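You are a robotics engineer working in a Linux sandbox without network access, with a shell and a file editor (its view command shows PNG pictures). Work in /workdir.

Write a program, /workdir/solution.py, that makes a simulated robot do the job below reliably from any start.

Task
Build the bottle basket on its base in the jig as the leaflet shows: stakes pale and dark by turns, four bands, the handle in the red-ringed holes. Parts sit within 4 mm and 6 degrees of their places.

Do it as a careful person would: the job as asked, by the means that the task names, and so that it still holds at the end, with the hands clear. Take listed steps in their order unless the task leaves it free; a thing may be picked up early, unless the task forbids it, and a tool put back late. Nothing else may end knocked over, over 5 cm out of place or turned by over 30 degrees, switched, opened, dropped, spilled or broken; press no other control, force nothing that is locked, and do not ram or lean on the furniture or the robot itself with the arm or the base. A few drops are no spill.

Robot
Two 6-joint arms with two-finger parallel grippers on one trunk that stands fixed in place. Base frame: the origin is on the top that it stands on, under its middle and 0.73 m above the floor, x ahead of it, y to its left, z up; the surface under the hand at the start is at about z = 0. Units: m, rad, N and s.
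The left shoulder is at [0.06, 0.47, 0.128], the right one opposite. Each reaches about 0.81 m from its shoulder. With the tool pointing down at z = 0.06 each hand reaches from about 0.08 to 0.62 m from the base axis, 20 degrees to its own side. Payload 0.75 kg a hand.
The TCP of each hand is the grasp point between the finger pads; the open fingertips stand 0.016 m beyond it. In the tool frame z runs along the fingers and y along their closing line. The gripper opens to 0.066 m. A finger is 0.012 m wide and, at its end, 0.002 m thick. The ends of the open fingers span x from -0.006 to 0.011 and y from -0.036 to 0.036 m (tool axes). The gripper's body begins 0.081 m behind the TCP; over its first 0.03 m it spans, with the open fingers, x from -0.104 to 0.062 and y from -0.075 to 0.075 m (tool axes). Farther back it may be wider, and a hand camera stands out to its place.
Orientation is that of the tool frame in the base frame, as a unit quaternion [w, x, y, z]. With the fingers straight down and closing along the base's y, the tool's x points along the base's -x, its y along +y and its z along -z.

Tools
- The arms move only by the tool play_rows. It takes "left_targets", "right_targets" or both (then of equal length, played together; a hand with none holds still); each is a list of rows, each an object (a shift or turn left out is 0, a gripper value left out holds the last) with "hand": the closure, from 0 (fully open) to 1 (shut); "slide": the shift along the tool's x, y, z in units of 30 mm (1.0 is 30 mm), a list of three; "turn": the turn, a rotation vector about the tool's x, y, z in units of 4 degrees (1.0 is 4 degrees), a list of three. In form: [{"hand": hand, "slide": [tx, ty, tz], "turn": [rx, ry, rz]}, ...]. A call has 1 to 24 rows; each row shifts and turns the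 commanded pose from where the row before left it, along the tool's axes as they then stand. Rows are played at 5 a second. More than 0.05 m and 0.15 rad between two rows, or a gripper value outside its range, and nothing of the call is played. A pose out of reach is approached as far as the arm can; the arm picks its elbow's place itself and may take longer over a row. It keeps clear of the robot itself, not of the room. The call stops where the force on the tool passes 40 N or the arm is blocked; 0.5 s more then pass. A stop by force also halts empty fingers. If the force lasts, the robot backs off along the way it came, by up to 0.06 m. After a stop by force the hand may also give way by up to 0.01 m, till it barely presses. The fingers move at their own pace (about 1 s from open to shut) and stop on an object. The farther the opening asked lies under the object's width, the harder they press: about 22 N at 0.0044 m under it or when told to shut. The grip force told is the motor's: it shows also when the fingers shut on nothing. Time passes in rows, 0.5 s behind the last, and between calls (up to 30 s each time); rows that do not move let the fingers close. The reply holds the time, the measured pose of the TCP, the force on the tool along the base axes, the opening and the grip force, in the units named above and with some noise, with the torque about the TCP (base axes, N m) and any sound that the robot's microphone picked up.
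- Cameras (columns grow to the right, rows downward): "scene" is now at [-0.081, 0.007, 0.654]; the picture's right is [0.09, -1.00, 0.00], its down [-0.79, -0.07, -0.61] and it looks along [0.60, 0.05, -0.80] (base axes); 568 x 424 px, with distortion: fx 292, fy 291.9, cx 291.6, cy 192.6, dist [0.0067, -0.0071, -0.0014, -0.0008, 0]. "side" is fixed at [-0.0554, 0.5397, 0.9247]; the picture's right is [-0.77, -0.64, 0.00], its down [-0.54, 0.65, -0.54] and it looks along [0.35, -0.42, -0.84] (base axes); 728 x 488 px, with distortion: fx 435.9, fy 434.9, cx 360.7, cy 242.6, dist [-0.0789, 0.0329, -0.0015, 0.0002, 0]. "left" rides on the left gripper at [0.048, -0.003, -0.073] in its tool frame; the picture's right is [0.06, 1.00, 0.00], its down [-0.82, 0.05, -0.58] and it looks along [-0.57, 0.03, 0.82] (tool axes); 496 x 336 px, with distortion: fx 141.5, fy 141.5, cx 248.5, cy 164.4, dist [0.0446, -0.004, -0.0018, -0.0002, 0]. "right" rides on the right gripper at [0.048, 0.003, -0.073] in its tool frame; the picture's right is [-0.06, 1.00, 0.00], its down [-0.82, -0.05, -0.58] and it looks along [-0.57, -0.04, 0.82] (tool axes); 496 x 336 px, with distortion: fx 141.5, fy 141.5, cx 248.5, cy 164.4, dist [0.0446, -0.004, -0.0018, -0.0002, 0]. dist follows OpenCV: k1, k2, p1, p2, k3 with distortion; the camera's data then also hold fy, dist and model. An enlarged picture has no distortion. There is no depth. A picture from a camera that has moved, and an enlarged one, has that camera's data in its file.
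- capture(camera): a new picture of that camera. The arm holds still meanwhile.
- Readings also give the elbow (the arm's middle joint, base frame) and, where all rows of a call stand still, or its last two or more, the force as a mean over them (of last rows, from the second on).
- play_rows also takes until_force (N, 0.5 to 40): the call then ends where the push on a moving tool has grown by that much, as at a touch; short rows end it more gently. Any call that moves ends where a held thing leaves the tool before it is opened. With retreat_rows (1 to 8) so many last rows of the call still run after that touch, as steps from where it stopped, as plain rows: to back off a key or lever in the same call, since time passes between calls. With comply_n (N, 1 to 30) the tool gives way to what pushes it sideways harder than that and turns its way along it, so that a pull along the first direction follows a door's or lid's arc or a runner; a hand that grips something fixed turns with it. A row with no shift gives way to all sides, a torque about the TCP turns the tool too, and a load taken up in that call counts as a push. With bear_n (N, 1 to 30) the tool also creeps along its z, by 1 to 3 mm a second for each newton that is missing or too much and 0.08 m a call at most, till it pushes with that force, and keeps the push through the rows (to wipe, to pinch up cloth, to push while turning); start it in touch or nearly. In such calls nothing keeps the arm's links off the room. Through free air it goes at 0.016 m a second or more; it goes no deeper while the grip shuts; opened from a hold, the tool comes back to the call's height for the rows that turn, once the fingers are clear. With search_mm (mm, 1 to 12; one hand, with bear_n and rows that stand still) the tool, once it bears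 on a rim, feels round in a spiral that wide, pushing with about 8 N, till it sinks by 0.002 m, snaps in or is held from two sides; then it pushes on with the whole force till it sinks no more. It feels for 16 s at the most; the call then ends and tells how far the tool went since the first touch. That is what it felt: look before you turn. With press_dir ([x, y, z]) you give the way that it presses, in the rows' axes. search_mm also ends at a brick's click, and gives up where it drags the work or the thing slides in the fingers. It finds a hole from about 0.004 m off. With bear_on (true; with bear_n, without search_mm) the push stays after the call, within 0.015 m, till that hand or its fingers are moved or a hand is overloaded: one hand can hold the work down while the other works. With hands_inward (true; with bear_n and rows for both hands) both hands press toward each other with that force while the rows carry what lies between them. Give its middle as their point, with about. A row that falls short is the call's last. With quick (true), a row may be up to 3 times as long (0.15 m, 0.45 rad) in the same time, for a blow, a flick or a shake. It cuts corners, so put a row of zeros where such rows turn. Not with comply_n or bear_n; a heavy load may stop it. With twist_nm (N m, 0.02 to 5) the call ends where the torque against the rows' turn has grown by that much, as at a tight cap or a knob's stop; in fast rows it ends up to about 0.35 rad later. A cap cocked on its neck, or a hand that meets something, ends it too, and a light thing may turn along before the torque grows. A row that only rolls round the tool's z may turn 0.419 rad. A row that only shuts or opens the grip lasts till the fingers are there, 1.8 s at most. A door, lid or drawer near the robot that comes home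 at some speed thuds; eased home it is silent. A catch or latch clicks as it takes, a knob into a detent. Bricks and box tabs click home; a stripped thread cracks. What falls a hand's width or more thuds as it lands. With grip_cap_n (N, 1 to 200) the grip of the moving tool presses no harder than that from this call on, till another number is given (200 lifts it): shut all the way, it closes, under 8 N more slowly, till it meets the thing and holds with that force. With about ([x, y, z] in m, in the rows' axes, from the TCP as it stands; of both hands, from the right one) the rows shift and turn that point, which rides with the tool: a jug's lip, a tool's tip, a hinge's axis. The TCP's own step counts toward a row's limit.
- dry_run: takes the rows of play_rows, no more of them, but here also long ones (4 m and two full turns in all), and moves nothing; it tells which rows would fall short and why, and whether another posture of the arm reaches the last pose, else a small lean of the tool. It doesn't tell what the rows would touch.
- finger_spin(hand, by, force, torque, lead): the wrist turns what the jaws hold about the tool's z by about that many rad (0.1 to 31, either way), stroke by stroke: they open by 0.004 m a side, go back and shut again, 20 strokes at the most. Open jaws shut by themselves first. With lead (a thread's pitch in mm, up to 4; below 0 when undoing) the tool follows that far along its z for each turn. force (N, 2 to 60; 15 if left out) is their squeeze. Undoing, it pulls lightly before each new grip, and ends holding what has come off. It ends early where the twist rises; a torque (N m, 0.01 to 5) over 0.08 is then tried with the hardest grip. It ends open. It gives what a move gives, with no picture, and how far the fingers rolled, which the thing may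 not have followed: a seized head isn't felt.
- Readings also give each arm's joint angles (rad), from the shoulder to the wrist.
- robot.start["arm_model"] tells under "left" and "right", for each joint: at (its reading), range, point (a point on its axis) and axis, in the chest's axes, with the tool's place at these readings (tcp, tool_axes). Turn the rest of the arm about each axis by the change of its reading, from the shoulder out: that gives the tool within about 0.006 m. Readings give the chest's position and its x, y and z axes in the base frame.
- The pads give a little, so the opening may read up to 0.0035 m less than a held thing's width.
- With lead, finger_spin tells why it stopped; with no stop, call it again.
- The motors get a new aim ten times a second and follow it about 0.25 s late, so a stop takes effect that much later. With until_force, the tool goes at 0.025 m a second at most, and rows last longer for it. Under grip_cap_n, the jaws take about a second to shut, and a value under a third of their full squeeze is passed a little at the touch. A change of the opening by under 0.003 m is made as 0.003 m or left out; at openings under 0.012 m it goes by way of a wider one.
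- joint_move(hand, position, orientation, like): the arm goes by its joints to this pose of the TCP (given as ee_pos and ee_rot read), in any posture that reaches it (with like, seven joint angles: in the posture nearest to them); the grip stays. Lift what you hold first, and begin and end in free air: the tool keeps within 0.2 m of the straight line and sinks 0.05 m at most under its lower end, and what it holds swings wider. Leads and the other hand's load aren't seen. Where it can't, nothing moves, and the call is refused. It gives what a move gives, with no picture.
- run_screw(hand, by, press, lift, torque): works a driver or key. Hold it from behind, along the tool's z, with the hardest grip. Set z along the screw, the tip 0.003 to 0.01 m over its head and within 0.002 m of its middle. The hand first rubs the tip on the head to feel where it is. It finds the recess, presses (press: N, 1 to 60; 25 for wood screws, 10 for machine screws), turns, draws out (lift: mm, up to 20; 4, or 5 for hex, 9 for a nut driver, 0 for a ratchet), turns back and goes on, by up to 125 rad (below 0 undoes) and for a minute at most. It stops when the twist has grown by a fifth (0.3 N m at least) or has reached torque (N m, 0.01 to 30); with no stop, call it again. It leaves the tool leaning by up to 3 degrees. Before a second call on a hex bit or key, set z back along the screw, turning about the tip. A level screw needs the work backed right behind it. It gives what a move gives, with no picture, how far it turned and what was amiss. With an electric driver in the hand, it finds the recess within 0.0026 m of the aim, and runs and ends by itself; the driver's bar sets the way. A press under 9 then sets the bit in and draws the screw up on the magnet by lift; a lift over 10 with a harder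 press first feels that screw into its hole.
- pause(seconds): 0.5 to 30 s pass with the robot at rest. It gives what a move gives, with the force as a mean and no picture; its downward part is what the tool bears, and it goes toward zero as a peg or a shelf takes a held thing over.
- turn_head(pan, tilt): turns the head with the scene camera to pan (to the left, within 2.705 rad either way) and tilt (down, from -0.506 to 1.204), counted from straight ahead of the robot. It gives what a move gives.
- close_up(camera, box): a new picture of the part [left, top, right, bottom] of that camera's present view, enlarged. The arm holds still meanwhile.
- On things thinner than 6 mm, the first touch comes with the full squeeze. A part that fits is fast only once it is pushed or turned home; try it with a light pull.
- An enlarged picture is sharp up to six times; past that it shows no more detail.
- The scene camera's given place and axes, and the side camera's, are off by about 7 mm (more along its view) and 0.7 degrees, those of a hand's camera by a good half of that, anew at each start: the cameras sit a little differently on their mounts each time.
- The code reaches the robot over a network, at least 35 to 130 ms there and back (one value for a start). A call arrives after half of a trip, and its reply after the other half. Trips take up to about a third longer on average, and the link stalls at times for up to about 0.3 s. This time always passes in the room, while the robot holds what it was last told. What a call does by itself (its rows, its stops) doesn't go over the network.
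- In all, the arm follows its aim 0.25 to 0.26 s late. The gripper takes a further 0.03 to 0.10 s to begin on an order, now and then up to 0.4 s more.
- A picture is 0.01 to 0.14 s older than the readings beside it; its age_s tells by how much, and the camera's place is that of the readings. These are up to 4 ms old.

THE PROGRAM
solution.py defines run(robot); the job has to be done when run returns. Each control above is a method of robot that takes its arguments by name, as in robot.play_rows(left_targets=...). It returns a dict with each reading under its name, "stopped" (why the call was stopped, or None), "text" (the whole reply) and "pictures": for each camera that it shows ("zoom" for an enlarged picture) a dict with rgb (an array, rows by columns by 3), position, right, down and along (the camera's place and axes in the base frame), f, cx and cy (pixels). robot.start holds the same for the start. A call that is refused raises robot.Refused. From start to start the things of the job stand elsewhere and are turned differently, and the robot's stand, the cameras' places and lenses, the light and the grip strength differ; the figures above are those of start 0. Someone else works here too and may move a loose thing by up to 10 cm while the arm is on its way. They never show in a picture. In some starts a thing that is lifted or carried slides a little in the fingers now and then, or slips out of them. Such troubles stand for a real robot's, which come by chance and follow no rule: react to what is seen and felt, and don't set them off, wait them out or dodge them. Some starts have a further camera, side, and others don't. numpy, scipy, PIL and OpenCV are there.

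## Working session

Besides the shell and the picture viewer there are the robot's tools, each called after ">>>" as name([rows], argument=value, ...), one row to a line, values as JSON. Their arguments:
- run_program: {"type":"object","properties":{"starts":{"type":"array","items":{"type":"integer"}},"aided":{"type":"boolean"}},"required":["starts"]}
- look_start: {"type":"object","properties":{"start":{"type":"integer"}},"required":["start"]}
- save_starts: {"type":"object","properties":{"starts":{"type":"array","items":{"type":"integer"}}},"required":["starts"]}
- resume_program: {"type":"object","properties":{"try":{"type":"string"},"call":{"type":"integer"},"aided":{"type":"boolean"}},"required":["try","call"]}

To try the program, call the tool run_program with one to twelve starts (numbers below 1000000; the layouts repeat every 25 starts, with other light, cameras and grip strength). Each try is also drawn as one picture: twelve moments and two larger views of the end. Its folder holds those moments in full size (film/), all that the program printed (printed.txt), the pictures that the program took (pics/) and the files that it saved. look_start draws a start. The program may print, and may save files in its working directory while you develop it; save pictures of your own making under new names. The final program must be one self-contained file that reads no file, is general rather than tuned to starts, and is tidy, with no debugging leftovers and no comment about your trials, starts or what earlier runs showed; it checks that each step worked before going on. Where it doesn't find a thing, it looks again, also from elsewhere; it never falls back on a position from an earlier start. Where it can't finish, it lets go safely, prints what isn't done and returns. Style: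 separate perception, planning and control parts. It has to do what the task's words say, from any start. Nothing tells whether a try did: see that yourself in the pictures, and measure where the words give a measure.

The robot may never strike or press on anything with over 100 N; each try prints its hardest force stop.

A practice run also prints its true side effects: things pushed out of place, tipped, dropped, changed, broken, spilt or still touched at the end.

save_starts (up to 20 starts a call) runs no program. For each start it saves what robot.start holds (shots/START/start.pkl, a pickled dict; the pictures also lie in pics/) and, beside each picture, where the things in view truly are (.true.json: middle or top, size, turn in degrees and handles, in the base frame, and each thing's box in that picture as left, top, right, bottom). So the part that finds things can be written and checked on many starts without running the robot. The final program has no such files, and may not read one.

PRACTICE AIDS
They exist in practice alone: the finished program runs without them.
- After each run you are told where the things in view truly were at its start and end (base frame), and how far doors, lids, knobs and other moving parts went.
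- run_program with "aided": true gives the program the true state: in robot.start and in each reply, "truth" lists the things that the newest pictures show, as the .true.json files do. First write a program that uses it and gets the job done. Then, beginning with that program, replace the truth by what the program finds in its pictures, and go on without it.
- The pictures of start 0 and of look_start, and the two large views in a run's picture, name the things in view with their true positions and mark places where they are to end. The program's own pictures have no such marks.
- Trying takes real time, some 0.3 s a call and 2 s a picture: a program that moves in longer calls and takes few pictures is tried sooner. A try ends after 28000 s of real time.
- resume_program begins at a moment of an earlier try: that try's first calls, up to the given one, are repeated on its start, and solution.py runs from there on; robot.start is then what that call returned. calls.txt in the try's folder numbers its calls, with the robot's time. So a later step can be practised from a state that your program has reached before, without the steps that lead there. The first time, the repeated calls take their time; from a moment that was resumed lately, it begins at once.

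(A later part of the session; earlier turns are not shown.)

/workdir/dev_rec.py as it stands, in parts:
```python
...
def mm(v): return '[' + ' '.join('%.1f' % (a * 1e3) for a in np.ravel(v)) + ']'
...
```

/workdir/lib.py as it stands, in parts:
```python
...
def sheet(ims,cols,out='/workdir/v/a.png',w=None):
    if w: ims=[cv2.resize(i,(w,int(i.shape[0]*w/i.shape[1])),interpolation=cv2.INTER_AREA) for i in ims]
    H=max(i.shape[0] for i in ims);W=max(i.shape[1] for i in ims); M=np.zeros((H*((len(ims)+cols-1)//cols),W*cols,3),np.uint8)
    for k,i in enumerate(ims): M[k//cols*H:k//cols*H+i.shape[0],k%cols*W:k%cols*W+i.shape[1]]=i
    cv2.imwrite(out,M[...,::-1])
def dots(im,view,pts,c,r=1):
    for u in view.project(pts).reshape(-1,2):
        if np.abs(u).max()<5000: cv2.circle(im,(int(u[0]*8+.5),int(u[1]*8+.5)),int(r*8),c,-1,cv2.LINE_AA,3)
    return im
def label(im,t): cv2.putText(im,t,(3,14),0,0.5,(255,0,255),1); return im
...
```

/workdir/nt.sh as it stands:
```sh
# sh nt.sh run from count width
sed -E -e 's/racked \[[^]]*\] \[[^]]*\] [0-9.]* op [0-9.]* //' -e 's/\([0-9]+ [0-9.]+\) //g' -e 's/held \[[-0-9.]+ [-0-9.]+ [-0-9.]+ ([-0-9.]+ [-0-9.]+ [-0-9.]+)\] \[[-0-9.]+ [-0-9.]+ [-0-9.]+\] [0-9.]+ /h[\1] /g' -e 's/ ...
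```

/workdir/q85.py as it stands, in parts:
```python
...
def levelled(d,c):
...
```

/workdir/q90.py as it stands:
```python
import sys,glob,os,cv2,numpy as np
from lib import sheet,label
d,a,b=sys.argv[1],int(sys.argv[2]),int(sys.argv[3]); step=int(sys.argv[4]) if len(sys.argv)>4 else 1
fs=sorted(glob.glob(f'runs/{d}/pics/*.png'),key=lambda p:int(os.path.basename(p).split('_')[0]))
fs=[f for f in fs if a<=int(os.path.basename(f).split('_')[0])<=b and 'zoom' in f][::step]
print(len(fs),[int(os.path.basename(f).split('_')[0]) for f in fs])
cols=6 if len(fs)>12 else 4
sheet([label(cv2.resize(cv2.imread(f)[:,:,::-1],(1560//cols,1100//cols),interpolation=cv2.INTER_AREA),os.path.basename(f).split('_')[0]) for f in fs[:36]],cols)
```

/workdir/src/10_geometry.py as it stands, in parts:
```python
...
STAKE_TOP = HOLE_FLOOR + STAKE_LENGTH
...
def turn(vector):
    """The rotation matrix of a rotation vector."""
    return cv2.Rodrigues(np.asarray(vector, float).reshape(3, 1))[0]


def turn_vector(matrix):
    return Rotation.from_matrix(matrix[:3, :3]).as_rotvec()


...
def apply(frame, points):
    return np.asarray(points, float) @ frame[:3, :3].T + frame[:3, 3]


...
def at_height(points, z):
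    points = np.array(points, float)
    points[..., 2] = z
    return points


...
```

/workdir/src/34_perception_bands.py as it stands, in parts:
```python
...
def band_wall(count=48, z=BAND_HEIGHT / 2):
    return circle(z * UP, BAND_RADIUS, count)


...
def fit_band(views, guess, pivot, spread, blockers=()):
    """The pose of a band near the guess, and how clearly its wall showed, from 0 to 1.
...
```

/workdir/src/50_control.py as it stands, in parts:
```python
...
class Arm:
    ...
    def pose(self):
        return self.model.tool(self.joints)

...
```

>>> run_program(starts=[182,197], aided=true)

```text
start 182: the program ran to its end; ended at 1101 s after 954 calls; force stops 0; side effects: none; picture: runs/052_start182/film.png
truly, at the start (base frame, m): pale stake middle [0.4, 0.311, 0.069], turned -90.0 degrees; pale stake middle [0.44, 0.311, 0.069], turned -90.0 degrees; pale stake middle [0.4, 0.277, 0.069], turned -90.0 degrees; pale stake middle [0.44, 0.277, 0.069], turned -90.0 degrees; pale stake middle [0.4, 0.243, 0.069], turned -90.0 degrees; pale stake middle [0.441, 0.242, 0.069], turned -90.0 degrees; pale stake middle [0.399, 0.208, 0.069], turned -90.0 degrees; pale stake middle [0.44, 0.209, 0.069], turned -90.0 degrees; dark stake middle [0.4, -0.091, 0.069], turned -90.0 degrees; dark stake middle [0.44, -0.091, 0.069], turned -90.0 degrees; dark stake middle [0.4, -0.125, 0.069], turned -90.0 degrees; dark stake middle [0.44, -0.125, 0.069], turned -90.0 degrees; dark stake middle [0.4, -0.159, 0.069], turned -90.0 degrees; dark stake middle [0.44, -0.159, 0.069], turned -90.0 degrees; black woven band middle [0.176, -0.105, 0.012], turned -112.0 degrees; striped woven band middle [0.327, 0.553, 0.012], turned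 58.0 degrees
truly, at the end (base frame, m): pale stake middle [0.377, 0.006, 0.073], turned -132.0 degrees; pale stake middle [0.408, 0.082, 0.073], turned -133.0 degrees; pale stake middle [0.408, 0.038, 0.073], turned -99.0 degrees; pale stake middle [0.301, 0.038, 0.073], turned -144.0 degrees; pale stake middle [0.333, 0.006, 0.073], turned -73.0 degrees; pale stake middle [0.301, 0.082, 0.073], turned -94.0 degrees; pale stake middle [0.377, 0.114, 0.073], turned -96.0 degrees; pale stake middle [0.333, 0.114, 0.073], turned -106.0 degrees; dark stake middle [0.396, 0.019, 0.073], turned -84.0 degrees; dark stake middle [0.314, 0.019, 0.073], turned -74.0 degrees; dark stake middle [0.413, 0.06, 0.073], turned -109.0 degrees; dark stake middle [0.297, 0.06, 0.073], turned -70.0 degrees; dark stake middle [0.396, 0.101, 0.073], turned -46.0 degrees; dark stake middle [0.314, 0.101, 0.073], turned -68.0 degrees; black woven band middle [0.356, 0.059, 0.038], turned -174.0 degrees; striped woven band middle [0.353, 0.06, 0.062], turned 50.0 degrees
Trying again, because the red band was not gripped.
The basket is built.

AGAIN=18 MISS=1 TROUBLE=1 upright=2 crown=2 calls 954

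start 197: the program ran to its end; ended at 1164 s after 1060 calls; force stops 0; side effects: none; picture: runs/052_start197/film.png
truly, at the start (base frame, m): pale stake middle [0.4, 0.161, 0.069], turned -90.0 degrees; pale stake middle [0.44, 0.161, 0.069], turned -90.0 degrees; pale stake middle [0.4, 0.127, 0.069], turned -90.0 degrees; pale stake middle [0.44, 0.127, 0.069], turned -90.0 degrees; pale stake middle [0.4, 0.093, 0.069], turned -90.0 degrees; pale stake middle [0.441, 0.092, 0.069], turned -90.0 degrees; pale stake middle [0.399, 0.058, 0.069], turned -90.0 degrees; pale stake middle [0.44, 0.059, 0.069], turned -90.0 degrees; dark stake middle [0.4, -0.241, 0.069], turned -90.0 degrees; dark stake middle [0.44, -0.241, 0.069], turned -90.0 degrees; dark stake middle [0.4, -0.275, 0.069], turned -90.0 degrees; dark stake middle [0.44, -0.275, 0.069], turned -90.0 degrees; dark stake middle [0.4, -0.309, 0.069], turned -90.0 degrees; dark stake middle [0.44, -0.309, 0.069], turned -90.0 degrees; black woven band middle [0.166, -0.256, 0.012], turned -106.0 degrees; striped woven band middle [0.37, 0.291, 0.012], turned 3.0 degrees
truly, at the end (base frame, m): pale stake middle [0.409, -0.068, 0.073], turned -77.0 degrees; pale stake middle [0.377, -0.036, 0.073], turned -96.0 degrees; pale stake middle [0.301, -0.112, 0.073], turned -89.0 degrees; pale stake middle [0.303, -0.067, 0.073], turned -72.0 degrees; pale stake middle [0.332, -0.144, 0.073], turned -105.0 degrees; pale stake middle [0.333, -0.036, 0.073], turned -108.0 degrees; pale stake middle [0.375, -0.143, 0.073], turned -122.0 degrees; pale stake middle [0.408, -0.112, 0.073], turned -84.0 degrees; dark stake middle [0.314, -0.049, 0.073], turned -73.0 degrees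; dark stake middle [0.314, -0.131, 0.073], turned -69.0 degrees; dark stake middle [0.413, -0.09, 0.073], turned -89.0 degrees; dark stake middle [0.297, -0.09, 0.073], turned -49.0 degrees; dark stake middle [0.396, -0.049, 0.073], turned -25.0 degrees; dark stake middle [0.397, -0.129, 0.073], turned -97.0 degrees; black woven band middle [0.354, -0.092, 0.038], turned 134.0 degrees; striped woven band middle [0.355, -0.09, 0.062], turned 26.0 degrees
Trying again, because the handle is not seen clearly in the fingers.
Trying again, because the handle is not seen in its block.
Stopped because the handle is not seen in its block. Not done: handle, checking the handle.

AGAIN=18 byhead=1 upright=3 nudge=3 TROUBLE=2 calls 1060
```

```bash
cd /workdir; sh nt.sh 052_start182 " black" 40 420; echo ------; sh nt.sh 052_start197 " handle " 12 600 | tail -8; grep -A8 "^[0-9]* handle" runs/052_start197/notes.txt | cut -c1-900
```

```text
581 black 
tops 10[3.3 0.9] 15[2.1 -3.6]
play 2.3 [('red', '[257.0 241.0]'), ('striped', '[245.5 -344.6]'), ('striped', '[336.9 544.2]'), ('black', '[184.3 -114.8]')] lean 18 right lying [1.2 -0.4 1.0] 0.70 op 1.50 held [-0.9 -0.9 -1.3] [-0.39 -0.61 0.92] 0.79 [-1.6 0.5 1.4] [0.21 0.90 0.43] 0.71 held [-1.2 -0.8 -0.8] [-0.34 -0.42 1.01] 0.78 [-1.2 0.2 1.0] [0.05 0.76 0.35] 0.71 held [-0.1 -0.8 -0.6] [-0.01 -0.73 0.26] 0.73 [0.1 0.8 0.8] [-0.05 0.70 -0.09] 0
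    seated [0.8 -0.9 0.0] 0.57 ([0.356, 0.059, 0.038], 0) 
632 striped 
tops 10[3.6 1.2] 15[2.1 -3.6]
play 2.2 [('red', '[256.9 240.9]'), ('striped', '[245.4 -344.5]'), ('striped', '[337.0 544.3]')] lean 6 left lying [-1.2 0.5 2.7] 0.57 op 1.50 held [-7.3 0.6 0.9] [-0.38 -0.08 -5.20] 0.69 [-1.7 -0.0 1.3] [-0.51 0.45 -0.43] 0.67 held [-7.8 0.6 0.9] [-0.07 -0.06 -5.47] 0.71 [-1.2 0.0 1.2] [-0.61 0.19 -0.44] 0.67 held [1.3 0.2 -1.2] [0.53 -0.22 0.92] 0.65 [-1.5 -0.1 1.5] [-0.47 0.43 -0.35] 0.65 let go [-0.3 -0.4 65.1] 
    seated [-1.8 0.7 0.0] 0.59 ([0.356, 0.059, 0.038], 0) 
687 striped 
tops 10[0.0 4.5] 15[1.8 -3.6]
play 2.2 [('red', '[257.0 241.0]'), ('striped', '[245.4 -344.6]')] lean 18 right lying [-0.4 0.2 -1.2] 0.60 op 1.50 held [1.3 -1.1 -1.7] [-0.84 -0.14 -0.83] 0.71 [0.8 0.6 -0.3] [0.14 0.59 -0.22] 0.59 held [0.9 -1.2 -1.2] [-1.03 -0.04 -0.57] 0.71 [1.1 0.6 -0.6] [0.33 0.49 -0.31] 0.60 held [1.1 0.1 -2.1] [0.34 -0.43 -0.69] 0.68 [-0.8 0.8 0.6] [0.36 0.51 0.20] 0.60 let go [0.4 0.7 77.7] 
    seated [-0.0 1.9 0.0] 0.57 ([0.353, 0.062, 0.062], 0) 
736 red 
tops 10[-0.3 4.8]
play 2.2 [('red', '[256.9 240.9]')] lean 6 left lying [-0.2 0.3 1.8] 0.69 op 0.00 TROUBLE 753 the red band was not gripped

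755 red 
tops 4[-3.6 -0.9] 10[0.0 4.8]
play 2.2 upright 756 4 left 0 10.7 [0.5 -3.7] op 5.50 [-0.2 -0.8 0.0] 

tops 10[0.0 4.5]
play 2.4 
    seated [-1.1 1.6 0.0] 0.54 ([0.353, 0.062, 0.062], 0) [('red', '[279.8 328.5]')] lean 6 left lying [0.0 0.3 2.0] 0.69 op 1.50 held [-1.5 0.5 -1.6] [0.03 0.16 -0.95] 0.77 [-0.3 0.1 0.5] [-0.19 0.57 -0.08] 0.65 held [-1.1 0.8 -1.8] [0.12 -0.02 -0.78] 0.77 [-0.6 -0.1 0.8] [-0.39 0.91 -0.10] 0.64 held [0.7 -0.4 -1.2] [0.06 -1.06 0.34] 0.72 [-0.5 0.2 0.8] [-0.30 0.76 -0.06] 0.63 let go [0.4 0.6 74.7] 
    seated [-0.2 0.2 0.0] 0.62 ([0.353, 0.062, 0.062], 0) 
tops 10[0.6 5.1]
play 2.7 upright 814 10 right 20 10.6 [4.5 2.5] op 5.50 [0.4 0.9 0.4] 

tops
play 2.3 
    seated [0.0 0.2 0.0] 0.62 ([0.353, 0.062, 0.062], 0) 
829 handle standing [7.1 0.4 -0.4] [0.69 0.66 0.62 0.47] 2.39 op 5.50 held [-2.4 1.5 1.6 0.5 1.9 1.7 0.4 -1.4 4.1] [0.69 0.72 0.76 0.53 0.63 0.61 0.67] 2.70 held [-2.1 1.1 1.4 0.5 1.8 1.4 0.4 -1.4 3.6] [0.70 0.71 0.73 0.54 0.61 0.60 0.64] 2.41 held [-1.0 0.9 0.4 -0.8 0.3 0.4 -0.8 -0.2 0.6] [0.64 0.73 0.76 0.60 0.65 0.70 0.53] 2.74 
    ledge lu 861 [-0.8 0.4 4.3 -0.8 -0.0 4.6] [-0.9 -0.2 -5.1 -0.9 -0.5 -5.0] [-1.5 0.1 -9.6 -1.5 -0.3 -9.5] seen [-9.4 -9.1] [0.50 0.59] 
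    ledge lu 874 [-0.8 1.5 2.3 -0.8 1.3 1.7] [-0.9 1.7 -4.8 -0.9 1.6 -5.0] [-1.4 1.9 -8.7 -1.4 1.9 -8.9] seen [-8.4 -8.4] [0.53 0.62] 
    ledge lu 882 [-0.1 0.3 6.0 -0.1 0.4 6.3] [-0.1 0.8 -4.8 -0.1 0.9 -4.6] [-0.4 0.6 -9.9 -0.4 0.8 -9.8] seen [-9.7 -9.5] [0.59 0.62] 
    ledge lu 895 [0.8 0.0 6.9 0.8 0.1 7.4] [-0.6 -0.1 -2.5 -0.6 0.2 -2.5] [-0.9 0.0 -6.6 -0.9 0.3 -6.7] seen [-6.3 -6.1] [0.58 0.58] 
    ledge lu 903 [0.2 -0.2 6.0 0.2 -0.0 6.3] [-0.5 0.0 -3.9 -0.5 0.3 -3.6] [-0.1 0.0 -8.6 -0.1 0.4 -8.3] seen [-8.0 -7.3] [0.56 0.60] 
check [-0.1 -4.3 -0.1 -0.1 -5.6 -0.1] [0.52 0.63 0.56] 1.71
crown left

check [-0.1 -3.9 -0.0 -0.1 -4.9 -0.0] [0.52 0.59 0.55] 1.20
crown left
------
834 handle standing [6.2 -5.4 0.8] [0.64 0.64 0.66 0.53] 2.48 op 5.90 held [-0.3 0.5 -3.3 3.3 0.3 -3.2 3.3 -0.3 -0.1] [0.64 0.69 0.67 0.00 0.00 0.64 0.54] 2.04 held [0.4 0.0 -1.3 2.7 0.9 -1.3 2.7 0.0 0.7] [0.63 0.68 0.64 0.00 0.00 0.62 0.56] 1.59 held [0.4 0.1 -1.6 2.8 0.9 -1.6 2.8 0.2 0.5] [0.65 0.69 0.68 0.00 0.00 0.63 0.55] 1.47 held [-1.0 1.0 -6.7 4.7 -0.2 -6.6 4.6 -0.6 -1.7] [0.67 0.68 0.66 0.00 0.00 0.61 0.56] 4.00 held [-0.1 0.4 -1.9 3.0 1.0 -1.9 2.9 0.2 0.7] [0.65 0.68 0.70 0.00 0.00 0.64 0.56] 1.12 TROUBLE 868 the handle is not seen clearly in the fingers
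lu 879 [0.2 0.4 3.7 0.2 0.1 4.0] [3.5 -4.0 0.4 3.5 -4.4 1.9] lu 890 [0.7 0.8 4.1 0.7 1.4 4.1] [2.5 -3.4 0.2 2.5 -3.6 1.3] lu 901 [0.2 1.3 4.9 0.2 1.0 5.3] [0.5 -2.5 0.1 0.5 -3.0 0.7] lu 907 [0.6 0.9 5.3 0.6 1.4 5.5] [-0.2 -3.3 -1.8 -0.2 -4.0 -1.5] lu 928 [0.0 0.2 4.5 0.0 0.1 4.7] [1.9 -3.3 -0.3 1.9 -3.6 0.5] lu 944 [0.9 0.7 4.4 0.9 0.8 4.7] [1.9 -1.6 -1.4 1.9 -1.8 -0.6] [2.3 -3.8 -2.6 2.3 -4.5 -1.6] lu 961 [0.9 -0.2 7.3 0.9 0.4 7.1] [2.0 -1.3 -2.7 2.0 -1.4 -1.9] [3.0 -4.9 -3.4 3.0 -5.1 -1.9] lu 988 [0.2 1.2 3.4 0.2 1.1 3.7] [0.1 0.2 -2.8 0.1 -0.1 -2.6] [0.7 -3.4 -3.3 0.7 -4.0 -2.8] lu 1000 [0.
1050 handle standing [0.0 0.0 0.0] [0.15 0.13 -0.14 0.19] 0.00 TROUBLE 1054 the handle is not seen in its block

1055 handle standing [0.0 0.0 0.0] [0.14 0.13 -0.12 0.17] 0.00 
834 handle standing [6.2 -5.4 0.8] [0.64 0.64 0.66 0.53] 2.48 op 5.90 held [-0.3 0.5 -3.3 3.3 0.3 -3.2 3.3 -0.3 -0.1] [0.64 0.69 0.67 0.00 0.00 0.64 0.54] 2.04 AGAIN held [0.4 0.0 -1.3 2.7 0.9 -1.3 2.7 0.0 0.7] [0.63 0.68 0.64 0.00 0.00 0.62 0.56] 1.59 AGAIN held [0.4 0.1 -1.6 2.8 0.9 -1.6 2.8 0.2 0.5] [0.65 0.69 0.68 0.00 0.00 0.63 0.55] 1.47 AGAIN held [-1.0 1.0 -6.7 4.7 -0.2 -6.6 4.6 -0.6 -1.7] [0.67 0.68 0.66 0.00 0.00 0.61 0.56] 4.00 AGAIN held [-0.1 0.4 -1.9 3.0 1.0 -1.9 2.9 0.2 0.7] [0.65 0.68 0.70 0.00 0.00 0.64 0.56] 1.12 AGAIN TROUBLE 868 the handle is not seen clearly in the fingers
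lu 879 [0.2 0.4 3.7 0.2 0.1 4.0] [3.5 -4.0 0.4 3.5 -4.4 1.9] lu 890 [0.7 0.8 4.1 0.7 1.4 4.1] [2.5 -3.4 0.2 2.5 -3.6 1.3] lu 901 [0.2 1.3 4.9 0.2 1.0 5.3] [0.5 -2.5 0.1 0.5 -3.0 0.7] lu 907 [0.6 0.9 5.3 0.6 1.4 5.5] [-0.2 -3.3 -1.8 -0.2 -4.0 -1.5] lu 928 [0.0 0.2 4.5 0.0 0.1 4.7] [1.9 -3.3 -0.3 1.9 -3.6 0.5] lu 944 [0.9 0.7 4.4 0.9 0.8 4.7] [1.9 -1.6 -1.4 1.9 -1.8 -0.6] [2.3 -3.8 -2.6 2.3 -4.5 -1.6] lu 961 [0.9 -0.2 7.3 0.9 0.4 7.1] [2.0 -1.3 -2.7 2.0 -1.4 -1.9] [3.0 -4.9 -3.4 3.0 -5.1 -1.9] lu 988 [0.2 1.2 3.4 0.2 1.1 3.7] [0.1 0.2 -2.8 0.1 -0.1 -2.6] [0.7 -3.4 -3.3 0.7 -4.0 -2.8] lu 1000 [0.1 0.4 4.7 0.1 0.6 4.6] [0.1 -1.0 -3.1 0.1 -1.1 -2.9] [1.3 -4.7 -3.6 1.3 -5.4 -2.8] lu 1017 [-0.4 0.6 5.9 -0.4 0.4 6.0] [1.6 -0.4 -3.7 1.6 -0.6 -3.1] [3.7 -3.6 -4.0 3.7 -4.0 -2.6] lu 1024 [0.8 0.2 5.5 0.8 0.4 5.5] [0.9 1.1 -3.9 0.9 1.3 -4.0] [3.1 -2.6 -4.2 3.1 -2.7 -3.3] lu 1036 [0.7 0.5 5.0 0.7 0.6 
1050 handle standing [0.0 0.0 0.0] [0.15 0.13 -0.14 0.19] 0.00 TROUBLE 1054 the handle is not seen in its block

1055 handle standing [0.0 0.0 0.0] [0.14 0.13 -0.12 0.17] 0.00 
```

```bash
cd /workdir; for r in runs/0[3-5]*; do grep -H "Trying again\|Stopped" $r/printed.txt | sed 's/runs\///; s/\/printed.txt//' | cut -c1-150; done | tail -70; ls -d runs/0[3-5]* | wc -l
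```

```text
034_start41:Trying again, because a pale stake could not be gripped.
034_start41:Stopped because a pale stake could not be gripped. Not done: pale stakes, black band, striped band, striped band, red band, handle, checki
036_start44:Trying again, because the striped band was not gripped.
036_start50:Trying again, because the black band was not gripped.
036_start51:Trying again, because a pale stake could not be gripped.
036_start51:Trying again, because a pale stake could not be gripped.
036_start51:Trying again, because a pale stake could not be gripped.
036_start51:Trying again, because a pale stake could not be gripped.
036_start51:Trying again, because a pale stake could not be gripped.
036_start51:Stopped because a pale stake could not be gripped. Not done: pale stakes, black band, striped band, striped band, red band, handle, checki
038_start67:Trying again, because the striped band was not gripped.
039_start22:Trying again, because a stake or its hole is out of reach.
039_start22:Trying again, because a stake or its hole is out of reach.
039_start22:Stopped because a stake or its hole is out of reach. Not done: pale stakes, black band, striped band, striped band, red band, handle, chec
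039_start75:Trying again, because the striped band was not gripped.
039_start77:Trying again, because the striped band was not gripped.
039_start82:Trying again, because the black band was not gripped.
041_start22:Trying again, because the pale stake is not seen clearly in the fingers.
041_start22:Trying again, because a pale stake could not be gripped.
041_start22:Trying again, because a pale stake could not be gripped.
041_start22:Stopped because a pale stake could not be gripped. Not done: pale stakes, black band, striped band, striped band, red band, handle, checki
041_start47:Trying again, because the pale stake is not seen clearly in the fingers.
041_start47:Trying again, because the pale stake is not seen clearly in the fingers.
041_start72:Trying again, because the pale stake is not seen clearly in the fingers.
041_start72:Trying again, because a pale stake could not be gripped.
041_start72:Trying again, because a pale stake could not be gripped.
041_start72:Stopped because a pale stake could not be gripped. Not done: pale stakes, black band, striped band, striped band, red band, handle, checki
041_start97:Trying again, because the pale stake is not seen clearly in the fingers.
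042_start22:Trying again, because the handle is not seen in the basket.
042_start22:Stopped because the handle is not seen in the basket. Not done: checking the handle.
042_start47:Trying again, because the handle is not seen in the basket.
042_start47:Stopped because the handle is not seen in the basket. Not done: checking the handle.
042_start97:Trying again, because the red band was not gripped.
043_start22:Trying again, because the black band was not gripped.
043_start41:Trying again, because the striped band was not gripped.
044_start31:Trying again, because the striped band was not gripped.
044_start69:Trying again, because the striped band was not gripped.
045_start107:Trying again, because the striped band was not gripped.
045_start122:Trying again, because the pale stake is not seen clearly in the fingers.
045_start122:Trying again, because the pale stake is not seen clearly in the fingers.
045_start122:Trying again, because the pale stake is not seen clearly in the fingers.
045_start122:Trying again, because a pale stake could not be gripped.
045_start122:Trying again, because a pale stake could not be gripped.
045_start122:Stopped because a pale stake could not be gripped. Not done: pale stakes, black band, striped band, striped band, red band, checking the 
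046_start122:Trying again, because the pale stake is not seen clearly in the fingers.
046_start122:Trying again, because the pale stake is not seen clearly in the fingers.
046_start122:Stopped because the pale stake is not seen clearly in the fingers. Not done: pale stakes, black band, striped band, striped band, red ban
048_start126:Trying again, because the red band was not gripped.
048_start147:Trying again, because the striped band was not gripped.
049_start161:Trying again, because the striped band was not gripped.
049_start165:Trying again, because the red band was not gripped.
049_start168:Trying again, because the striped band is not seen clearly in the fingers.
049_start170:Trying again, because the red band was not gripped.
050_start157:Trying again, because the red band was not gripped.
050_start161:Trying again, because the striped band was not gripped.
050_start170:Trying again, because the red band was not gripped.
051_start177:Trying again, because the red band has slipped from the fingers.
051_start182:Trying again, because a band has not come down on the stack.
051_start182:Trying again, because a band has not come down on the stack.
051_start182:Stopped because a band has not come down on the stack. Not done: striped band, red band, checking stakes and bands, handle, checking the 
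051_start186:Trying again, because the striped band was not gripped.
051_start190:Trying again, because the black band was not gripped.
051_start191:Trying again, because the right arm was stopped: stopped in row 4 (right hand): the force on the tool passed its limit at 40 N (the readi
051_start197:Trying again, because the handle is not seen clearly in the fingers.
051_start197:Trying again, because the handle is not seen in its block.
051_start197:Stopped because the handle is not seen in its block. Not done: handle, checking the handle.
052_start182:Trying again, because the red band was not gripped.
052_start197:Trying again, because the handle is not seen clearly in the fingers.
052_start197:Trying again, because the handle is not seen in its block.
052_start197:Stopped because the handle is not seen in its block. Not done: handle, checking the handle.
148
```

```bash
cd /workdir; cat src/32_perception_rods.py
```

```text
# ======================================================================================
# Perception: rods (stakes and the handle's legs)
# ======================================================================================

CLEAR = 0.3                     # the least score of an edge that is believed


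@dataclass
class Sighting:
    """A point of a part, given in the part's frame, was seen to lie on a plane."""
    point: np.ndarray
    through: np.ndarray
    normal: np.ndarray
    noise: float


def fit_part(guess, spread, pivot, sightings):
    """The pose near the guess that best explains the sightings, and the misfit in sigmas.

    The spread tells how far the part may be shifted and turned about the pivot, in its own frame.
    """
    def frame(x):
        return guess @ pose(pivot) @ small_pose(x) @ pose(-pivot)

    def errors(x):
        moved = frame(x)
        return np.r_[x / spread, [(apply(moved, s.point) - s.through) @ s.normal / s.noise for s in sightings]]

    fit = least_squares(errors, np.zeros(6), x_scale=0.001)
    return frame(fit.x), float(np.linalg.norm(fit.fun))


def tones(colours, hue_gain=1.0):
    """Log colours, with differences between greenish and reddish hues weighed by the gain."""
    logs, hue = np.log(colours + 12), unit([-1, 2, -1]).astype(np.float32)
    return logs + (hue_gain - 1) * (logs @ hue)[..., None] * hue


def slopes(image, axis, step):
    """The change per millimetre along one axis of an image whose pixels lie a step apart."""
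    return ndimage.gaussian_filter1d(image, 0.00025 / step, axis=axis, order=1) * 0.001 / step


def edge_score(slope, middling=0.2):
    """From 0 for no edge towards 1 for a strong one."""
    strength = np.linalg.norm(slope, axis=-1)
    return strength / (strength + middling)


def ticks_within(reach, step):
    return np.arange(-round(reach / step), round(reach / step) + 1) * step


def sight_rod(view, frame, line, slack, least_red, step=0.0001):
    """Traces a rod along points of its axis, whose two ends may each be off by their slack.

    Returns the sightings of these ends and how clearly both flanks showed, from 0 to 1.
    """
    points = apply(frame, line)
    across = unit(np.cross(np.gradient(points, axis=0), points - view.eye))
    shown = view.shows(points, margin=3)
    if shown.mean() < 0.35:
        return [], 0.0
    shares = np.linspace(0, 1, len(line))[shown]
    offsets = ticks_within(max(slack) + STAKE_RADIUS + 0.001, step)
    strip = points[shown, None] + offsets[:, None] * across[shown, None]
    colours = view.colours(strip)
    edges = edge_score(slopes(tones(colours), 1, step))
    width = round(STAKE_RADIUS / step)
    one, other = np.roll(edges, width, axis=1), np.roll(edges, -width, axis=1)
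    unlike = np.clip((least_red - redness(colours)) / 0.1, 0, 1)
    flanks = (one + other + 2 * np.minimum(one, other)) / 4 - 0.5 * edges - 0.5 * unlike
    first, last = np.meshgrid(*[ticks_within(s, step) for s in slack], indexing="ij")
    columns = np.round((first[..., None] + shares * (last - first)[..., None] - offsets[0]) / step)
    score = flanks[np.arange(len(shares)), columns.astype(int)].mean(-1)
    best = np.unravel_index(score.argmax(), score.shape)
    seen = points + np.linspace(first[best], last[best], len(line))[:, None] * across
    normals = unit(np.cross(np.gradient(seen, axis=0), seen - view.eye))
    return [Sighting(line[k], view.eye, normals[k], 0.0002) for k in (0, -1)], float(score[best])


def end_outline(sine):
    """Points and normals round a rod's tapered end, whose axis meets the view at this sine."""
    cosine = np.sqrt(max(1 - sine * sine, 0.01))
    angles = np.linspace(-np.pi / 2, np.pi / 2, 61)
    normals = np.stack([np.cos(angles), np.sin(angles)], axis=1)
    ellipse = unit(normals * (cosine, 1)) * (cosine, 1)
    rings = np.array([(STAKE_RADIUS - TAPER_WIDTH) * ellipse, STAKE_RADIUS * ellipse - (TAPER_LENGTH * sine, 0)])
    points = rings[(rings * normals).sum(-1).argmax(0), np.arange(len(angles))]
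    points = np.vstack([points[0] - (0.002, 0), points, points[-1] - (0.002, 0)])
    lengths = np.r_[0, np.cumsum(np.linalg.norm(np.diff(points, axis=0), axis=1) + 1e-9)]
    stations = np.linspace(0, lengths[-1], 33)
    points = np.stack([np.interp(stations, lengths, column) for column in points.T], axis=1)
    return points, unit(np.gradient(points, axis=0))[:, ::-1] * (1, -1)


def sight_end(view, frame, end, outward, slack, hue_gain, step=0.0001):
    """Finds a rod's end, which may be off by its slack along and across the rod.

    Returns its sightings and how clearly it showed.
    """
    centre, axis = apply(frame, end), frame[:3, :3] @ outward
    ray = unit(centre - view.eye)
    across = unit(np.cross(axis, ray))
    along = np.cross(ray, across)
    lengths, widths = ticks_within(slack[0] + 0.012, step), ticks_within(slack[1] + STAKE_RADIUS + 0.001, step)
    colours = view.colours(centre + lengths[:, None, None] * along + widths[:, None] * across)
    tint, shade = redness(colours), tones(colours, hue_gain)
    lengthwise, crosswise = slopes(shade, 0, step), slopes(shade, 1, step)
    shifts = np.array(list(itertools.product(*[ticks_within(s, step) for s in slack])))

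    def cells(points):
        found = np.round((shifts[:, None] + points - (lengths[0], widths[0])) / step).astype(int)
        return found[..., 0], found[..., 1]

    def edges_at(points, normals):
        where = cells(points)
        return edge_score(lengthwise[where] * normals[:, :1] + crosswise[where] * normals[:, 1:])

    inside = np.stack([np.arange(-0.011, -0.004, 0.0003), np.zeros(24)], axis=1)
    taper = np.array(list(itertools.product(np.linspace(-0.003, 0, 5), (-0.001, 0, 0.001))))
    before, beyond = (shade[cells(taper + (by, 0))].mean(1) for by in (-0.001, 0.006))
    contrast = np.linalg.norm(before - beyond, axis=1)
    score = edges_at(*end_outline(axis @ along)).mean(1) - 2 * np.maximum(0.24 - contrast, 0) \
        - 0.5 * edges_at(inside, np.tile([1.0, 0.0], (len(inside), 1))).max(1) \
        - np.clip(np.abs(tint[cells(taper)] - tint[cells(inside[:8])].mean(1, keepdims=True)) - 0.08, 0, 0.3).mean(1) \
        - 0.04 * (shifts[:, 0] / slack[0]) ** 2
    places = centre + shifts @ np.array([along, across])
    score[~view.shows(places + 0.002 * along)] = 0.0
    seen = unit(places[score.argmax()] - view.eye)
    return [Sighting(end, view.eye, unit(np.cross(seen, way)), 0.0003) for way in (along, across)], float(score.max())


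@dataclass
class Rod:
    """A stretch of a part's rod that a picture may show."""
    line: np.ndarray
    slack: tuple
    LEAST_RED = -0.05           # what is greener is the table

    def sight(self, view, frame):
        return sight_rod(view, frame, self.line, self.slack, self.LEAST_RED)


class RedRod(Rod):
    """A stretch of the handle in good light."""
    LEAST_RED = 0.3


@dataclass
class End:
    """An end of a part's rod that a picture may show."""
    point: np.ndarray
    outward: np.ndarray
    slack: tuple
    hue_gain: float = 1.0

    def sight(self, view, frame):
        return sight_end(view, frame, self.point, self.outward, self.slack, self.hue_gain)


@dataclass
class Measurement:
    frame: np.ndarray
    scores: np.ndarray          # how clearly each feature showed
    misfit: float               # in sigmas

    def shows(self, features=slice(None)):
        return bool((self.scores[features] > CLEAR).all() and self.misfit < 7)


def measure_part(guess, spread, looks, pivot=np.zeros(3)):
    """Fits a part to its features, one after the other. Each look is (view, features, noise gain)."""
    frame, misfit, sightings, scores = guess, 0.0, [], []
    for view, features, gain in looks:
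        for feature in features:
            seen, score = feature.sight(view, frame)
            scores.append(score)
            if score > CLEAR:
                sightings += [Sighting(s.point, s.through, s.normal, gain * s.noise) for s in seen]
                frame, misfit = fit_part(guess, np.asarray(spread), pivot, sightings)
    return Measurement(frame, np.array(scores), misfit)


# A stake's frame lies in its top. The handle's lies in the top of one leg, with x towards the other.
TOP = np.zeros(3)
TIP = -STAKE_LENGTH * UP
CROWN = np.array([HOLE_CIRCLE, 0, HOLE_CIRCLE])
HANDLE_TIPS = np.array([(0, 0, -LEG_LENGTH), (HANDLE_SPAN, 0, -LEG_LENGTH)])


def shaft(upper, lower, x=0.0):
    """Points of a stake's or leg's axis between two depths below its top."""
    return np.linspace((x, 0, -upper), (x, 0, -lower), 40)


def arch(first, last, count=30):
    """Points of the handle's arch between two angles, in degrees."""
    angles = np.radians(np.linspace(first, last, count))
    return HOLE_CIRCLE * np.stack([1 - np.cos(angles), np.zeros(count), np.sin(angles)], axis=1)


def standing_handle(foot, other_foot):
    """The frame of the handle in its block."""
    return pose(at_height(foot, RACK_FLOOR + LEG_LENGTH), turn(bearing(other_foot - foot) * UP))


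SHADES = {
    "dark": lambda colours: -np.log(colours.sum(-1) + 30),
    "pale": lambda colours: 3 * np.log(colours[..., 0] + 30) - 2 * np.log(colours[..., 2] + 30),
    "handle": redness,
}
UPRIGHT_HEIGHTS = {             # from and to which height a rod shows, and where it must not
    "dark": (0.032, 0.128, (0.006, 0.016, 0.139, 0.148)),
    "pale": (0.050, 0.128, (0.139, 0.148)),
    "handle": (0.040, 0.130, (0.015, 0.026)),
}
UPRIGHT_PATTERNS = {
    "dark": np.array([(x, y, 0) for x in (-0.5, 0.5) for y in (-1, 0, 1)]) * (*RACK_PITCH, 0),
    "pale": np.array([(x, y, 0) for x in (-0.5, 0.5) for y in (-1.5, -0.5, 0.5, 1.5)]) * (*RACK_PITCH, 0),
    "handle": np.array([(0, -HOLE_CIRCLE, 0), (0, HOLE_CIRCLE, 0)]),
}


def ridge_score(view, points, along, shade):
    """From 0 to 1, how much these points look like the middle of a rod that runs along these ways."""
    aside = 1.8 * STAKE_RADIUS * unit(np.cross(along, points - view.eye))
    middle, left, right = (SHADES[shade](view.colours(points + k * aside)) for k in (0, -1, 1))
    return np.clip((middle - np.maximum(left, right)) / 0.25, 0, 1) * view.shows(points)


def search_held_handle(views, guess, closing):
    """The handle's frame, roughly. It may have slid in the fingers and turned about their closing line."""
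    line = np.vstack([arch(60, 180, 16), shaft(0.005, 0.13, HANDLE_SPAN)[::2]])
    tries = np.array(list(itertools.product(ticks_within(0.4, 0.015), ticks_within(0.3, 0.025),
                                            ticks_within(0.015, 0.003))))
    tilts = Rotation.from_rotvec(np.outer(tries[:, 0], closing @ guess[:3, :3]))
    turns = (tilts * Rotation.from_rotvec(np.outer(tries[:, 1], UP))).as_matrix()
    points = apply(guess, (line + tries[:, 2, None, None] * UP) @ turns.transpose(0, 2, 1))
    score = sum(ridge_score(view, points, np.gradient(points, axis=1), "handle").mean(1) for view in views)
    best = (score - 0.1 * np.linalg.norm(tries / np.abs(tries).max(0), axis=1)).argmax()
    return guess @ pose(rotation=turns[best]) @ pose(tries[best, 2] * UP)


def upright_score(view, grid, shade, heights):
    """For each place of a level grid, how much it looks as if a rod of this shade stood there."""
    return sum(ridge_score(view, at_height(grid, z), UP, shade) for z in heights) / len(heights)


def top_score(view, tops):
    """For each of these neighbouring points, how clearly the outline of a stake's top shows there."""
    ray = unit(tops.mean((0, 1)) - view.eye)
    across = unit(np.cross(UP, ray))
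    along = np.cross(ray, across)
    points, normals = (rows[4:-4:2] @ np.array([along, across]) for rows in end_outline(UP @ along))
    inner, outer = (np.log([view.colours(tops + p) + 12 for p in points + by * normals]) for by in (-0.0008, 0.0008))
    return edge_score((outer - inner) / 1.6).mean(0)


def upright_map(view, grid, shade):
    """For each place of a level grid, how much it looks like the foot of a rod in a wooden holder."""
    step = grid[1, 0, 0] - grid[0, 0, 0]
    low, high, beyond = UPRIGHT_HEIGHTS[shade]
    score = upright_score(view, grid, shade, np.linspace(low, high, 9)) \
        - 0.4 * upright_score(view, grid, shade, beyond)
    on_wood = redness(view.colours(at_height(grid, RACK_TOP))) > np.median(redness(view.colours(grid))) + 0.2
    score += 0.3 * mean_around(on_wood, 0, 0.012 / step)
    if shade in STAKE_HOLES and step < 0.002:
        score += 3 * top_score(view, at_height(grid, RACK_FLOOR + STAKE_LENGTH))
    return ndimage.uniform_filter(ndimage.maximum_filter(score, size=2 if step > 0.002 else 3), size=3)


def find_uprights(view, shade, centre, reach, step):
    """The feet of the stakes in a full rack, or of the handle in its block, and a score."""
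    pattern, centre = UPRIGHT_PATTERNS[shade], level(centre)
    grid = level_grid(centre, reach + np.linalg.norm(pattern, axis=1).max(), step)
    score, within = upright_map(view, grid, shade), np.abs(grid - centre).max(-1) <= reach
    best = (-np.inf, None)
    for angle in np.radians(np.arange(-90, 90, 3)):
        offsets = pattern @ turn(angle * UP).T
        total = within * sum(ndimage.shift(score, -np.round(offset[:2] / step), order=0) for offset in offsets)
        peak = np.unravel_index(total.argmax(), total.shape)
        if total[peak] > best[0]:
            best = (total[peak], grid[peak] + offsets)
    return best[1], best[0] / len(pattern)


def find_racked_stake(view, frame):
    """Measures the upright stake that stands nearest to this frame.

    Little is allowed sideways, where the gap between two stakes may look like one.
    """
    def merit(found):
        offset = apply(inverse(frame) @ found.frame, TOP)
        return found.shows() + found.scores.min() - np.linalg.norm(offset * (8, 45, 8))

    looks = [(view, [Rod(shaft(0.006, 0.08), (0.006, 0.005)), End(TOP, UP, (0.006, 0.001))], 1)]
    guesses = itertools.product(ticks_within(0.012, 0.006), ticks_within(0.007, 0.007), [0.0])
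    spread = (0.004, 0.004, 0.001, 0.015, 0.015, 0.001)
    return max((measure_part(frame @ pose(guess), spread, looks) for guess in guesses), key=merit)


def find_stake_top(view, hole, shade, wood, step=0.00015):
    """Where the top of a stake is that stands loosely in this hole, and how clearly it showed."""
    centre = at_height(hole, STAKE_TOP)
    ray = unit(centre - view.eye)
    across = unit(np.cross(UP, ray))
    along = np.cross(ray, across)
    lengths, widths = ticks_within(0.028, step), ticks_within(0.014, step)
    colours = view.colours(centre + lengths[:, None, None] * along + widths[:, None] * across)
    lengthwise, crosswise = (slopes(tones(colours), axis, step) for axis in (0, 1))
    brightness = np.log((colours[..., 1] + 10) / (wood[1] + 10)) * (1 if shade == "pale" else -1)
    likeness = np.clip(brightness / 0.2, -1, 1) - 2 * greenness(colours)
    leans = level_grid((0, 0, 0), 0.009, 0.0003).reshape(-1, 3)
    leans = leans[np.linalg.norm(leans, axis=1) < 0.009]

    def cells(points):
        shares = 1 + points[:, 0] / (UP @ along) / STAKE_LENGTH
        rows = points[:, 0] + np.outer(leans @ along, shares) - lengths[0]
        columns = points[:, 1] + np.outer(leans @ across, shares) - widths[0]
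        return np.round(rows / step).astype(int), np.round(columns / step).astype(int)

    def edges_at(points, normals):
        where = cells(points)
        slope = lengthwise[where] * normals[:, :1] + crosswise[where] * normals[:, 1:]
        return edge_score(slope, middling=0.05).mean(1)     # a pale top is faint against the leaflet

    shaft = np.linspace(-0.010, -0.004, 8)
    flanks = np.array([(a, side * STAKE_RADIUS) for a in shaft for side in (-1, 1)])
    inside = np.array([(a, side * 0.002) for a in (*shaft, -0.003, -0.002) for side in (-1, 0, 1)])
    score = 0.8 * edges_at(*end_outline(UP @ along)) \
        + 0.2 * edges_at(flanks, np.tile([0.0, 1.0], (len(flanks), 1))) \
        - 0.15 * edges_at(inside[:-6], np.tile([1.0, 0.0], (len(inside) - 6, 1))) \
        + 0.25 * (likeness[cells(inside)].mean(1) - 1) \
        - 0.1 * (np.linalg.norm(leans, axis=1) / 0.009) ** 2
    return centre + leans[score.argmax()], float(score.max())
```

```bash
cd /workdir; ls runs/049_start168/pics | grep zoom.png | awk -F_ '$1>620{printf "%s ",$1}'; python3 q90.py 049_start168 655 790
```

```text
621 625 638 639 642 643 655 656 661 662 664 665 666 670 683 684 687 688 691 692 695 696 699 700 708 710 711 712 716 729 730 733 734 745 746 752 765 766 768 769 773 786 787 790 791 802 803 809 810 812 816 829 830 833 834 845 846 851 852 857 869 871 873 875 878 880 888 901 915 923 932 938 38 [655, 656, 661, 662, 664, 665, 666, 670, 683, 684, 687, 688, 691, 692, 695, 696, 699, 700, 708, 710, 711, 712, 716, 729, 730, 733, 734, 745, 746, 752, 765, 766, 768, 769, 773, 786, 787, 790]
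```

View /workdir/v/a.png

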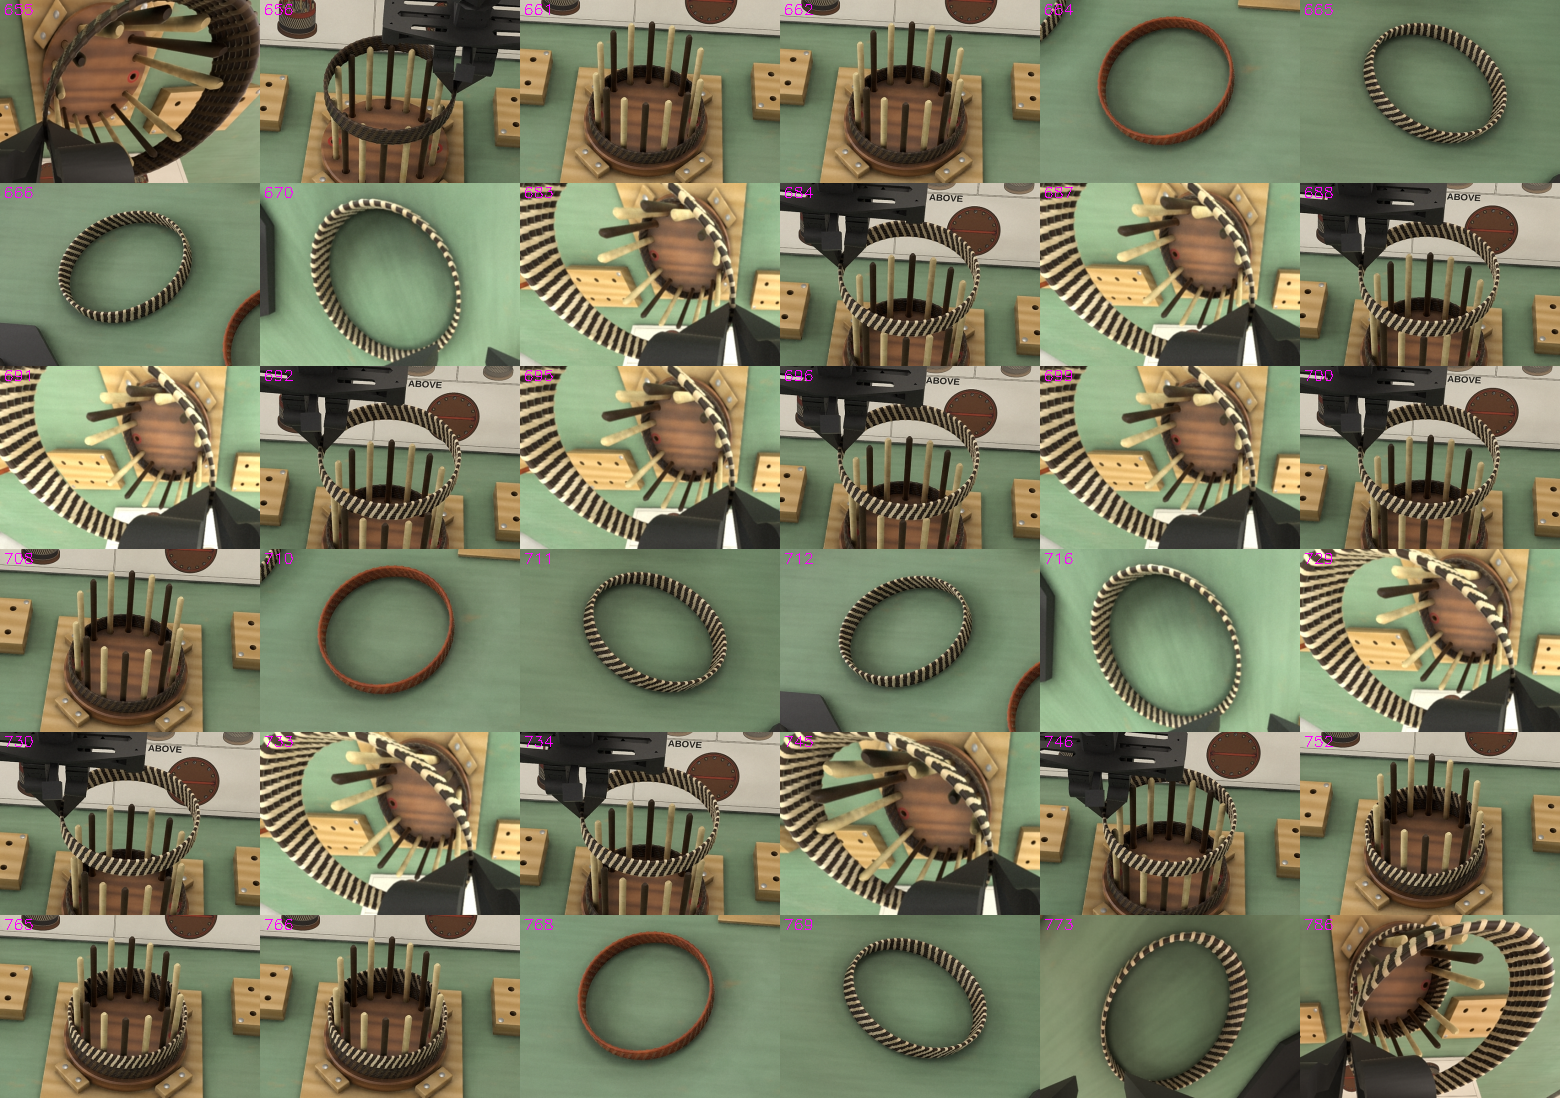

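```bash
cd /workdir; cat > q94.py <<'E'
from q85 import *
import sys,time
d=sys.argv[1]; c=(float(sys.argv[2]),float(sys.argv[3])); ns=list(map(int,sys.argv[4:]))
base,vs=levelled('runs/'+d,c); ims=[]
for n,v in vs:
    if n in ns:
        z=STAKE_TOP+0.028; g=pose(at_height(base.centre,z)); pin=np.array([0,0.065,0.019]); res=[]
        t=time.time()
        for a,r,y in itertools.product(np.radians([-16,0,16]),np.radians([-8,0,8]),np.radians([-12,0,12])):
            b,sc=fit_band([v],g@pose(pin)@pose(rotation=turn([r,a,y]))@pose(-pin),pin,(0.003,0.002,0.003,0.05,0.06,0.06)); res.append((sc,b))
        res.sort(key=lambda r:-r[0]); sc,b=res[0]
        print(n,mm(b[:3,3]-g[:3,3]),np.degrees(turn_vector(b)).round(1),np.round([r[0] for r in res[:27:2]],2), 'pinch',mm(apply(b,pin)-apply(g,pin)),round(time.time()-t,1))
        im=v.picture['rgb'].copy(); dots(im,v,apply(b,band_wall(48,0.0)),(255,0,0),1.5); dots(im,v,apply(b,band_wall(48,0.024)),(0,255,255),1.5); ims.append(label(im,str(n)))
sheet(ims,3,w=520)
E
python3 - <<'E'
import json,glob
for s in (168,):
    import os
    print(glob.glob(f'/workdir/shots/*')[:30])
E
grep -l "" runs/*start18/notes.txt runs/*start43/notes.txt runs/*start68/notes.txt runs/*start118/notes.txt 2>/dev/null | xargs head -qn1
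```

```text
['/workdir/shots/3', '/workdir/shots/8', '/workdir/shots/5', '/workdir/shots/17', '/workdir/shots/9', '/workdir/shots/2', '/workdir/shots/11', '/workdir/shots/13', '/workdir/shots/6', '/workdir/shots/14', '/workdir/shots/19', '/workdir/shots/72', '/workdir/shots/7', '/workdir/shots/0', '/workdir/shots/22', '/workdir/shots/10', '/workdir/shots/18', '/workdir/shots/15', '/workdir/shots/47', '/workdir/shots/12', '/workdir/shots/16', '/workdir/shots/4', '/workdir/shots/1']
Base(centre=array([0.343, 0.005, 0.026]), angle=1.5707963267948966) (array([-0.1 , -0.62,  0.  ]), array([0.76, 0.64, 0.  ]))
Base(centre=array([0.362, 0.016, 0.026]), angle=1.5707963267948966) (array([-0.06, -0.6 ,  0.  ]), array([0.77, 0.65, 0.  ]))
```

```bash
cd /workdir; ls runs/*start{18,43,68,93,118,143}/notes.txt 2>/dev/null; python3 q94.py 049_start168 343 5 684 688 692 696 730 746 2>&1 | tail -8
```

```text
runs/036_start43/notes.txt
runs/038_start68/notes.txt
684 [-6.0 2.6 -3.6] [ 0.3 -2.5 -8.5] [0.69 0.63 0.6  0.53 0.49 0.44 0.44 0.44 0.43 0.43 0.42 0.4  0.39 0.37] pinch [2.8 1.8 -3.1] 1.3
688 [-5.7 -0.0 -5.4] [-0.1 -2.6 -7.9] [0.69 0.6  0.57 0.45 0.44 0.44 0.43 0.43 0.42 0.42 0.41 0.39 0.38 0.37] pinch [2.4 -0.6 -5.4] 1.4
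692 [-6.4 1.2 1.9] [-0.  -2.5 -8.6] [0.7  0.67 0.64 0.57 0.57 0.54 0.51 0.49 0.48 0.44 0.39 0.39 0.39 0.37] pinch [2.4 0.6 2.1] 1.5
696 [-6.1 -0.3 -4.0] [-0.2 -2.5 -7.9] [0.71 0.64 0.56 0.5  0.47 0.46 0.43 0.43 0.43 0.42 0.42 0.4  0.37 0.34] pinch [2.0 -0.8 -4.0] 1.5
730 [6.5 1.3 -3.5] [-0.2 -1.   8.6] [0.64 0.63 0.61 0.56 0.54 0.52 0.49 0.44 0.43 0.39 0.39 0.37 0.36 0.35] pinch [-3.5 0.6 -3.8] 1.5
746 [-1.2 8.3 -20.0] [ 12.3 -15.7  -5.5] [0.45 0.42 0.41 0.4  0.39 0.38 0.38 0.37 0.37 0.34 0.33 0.33 0.32 0.3 ] pinch [-2.3 2.7 -6.6] 1.5
```

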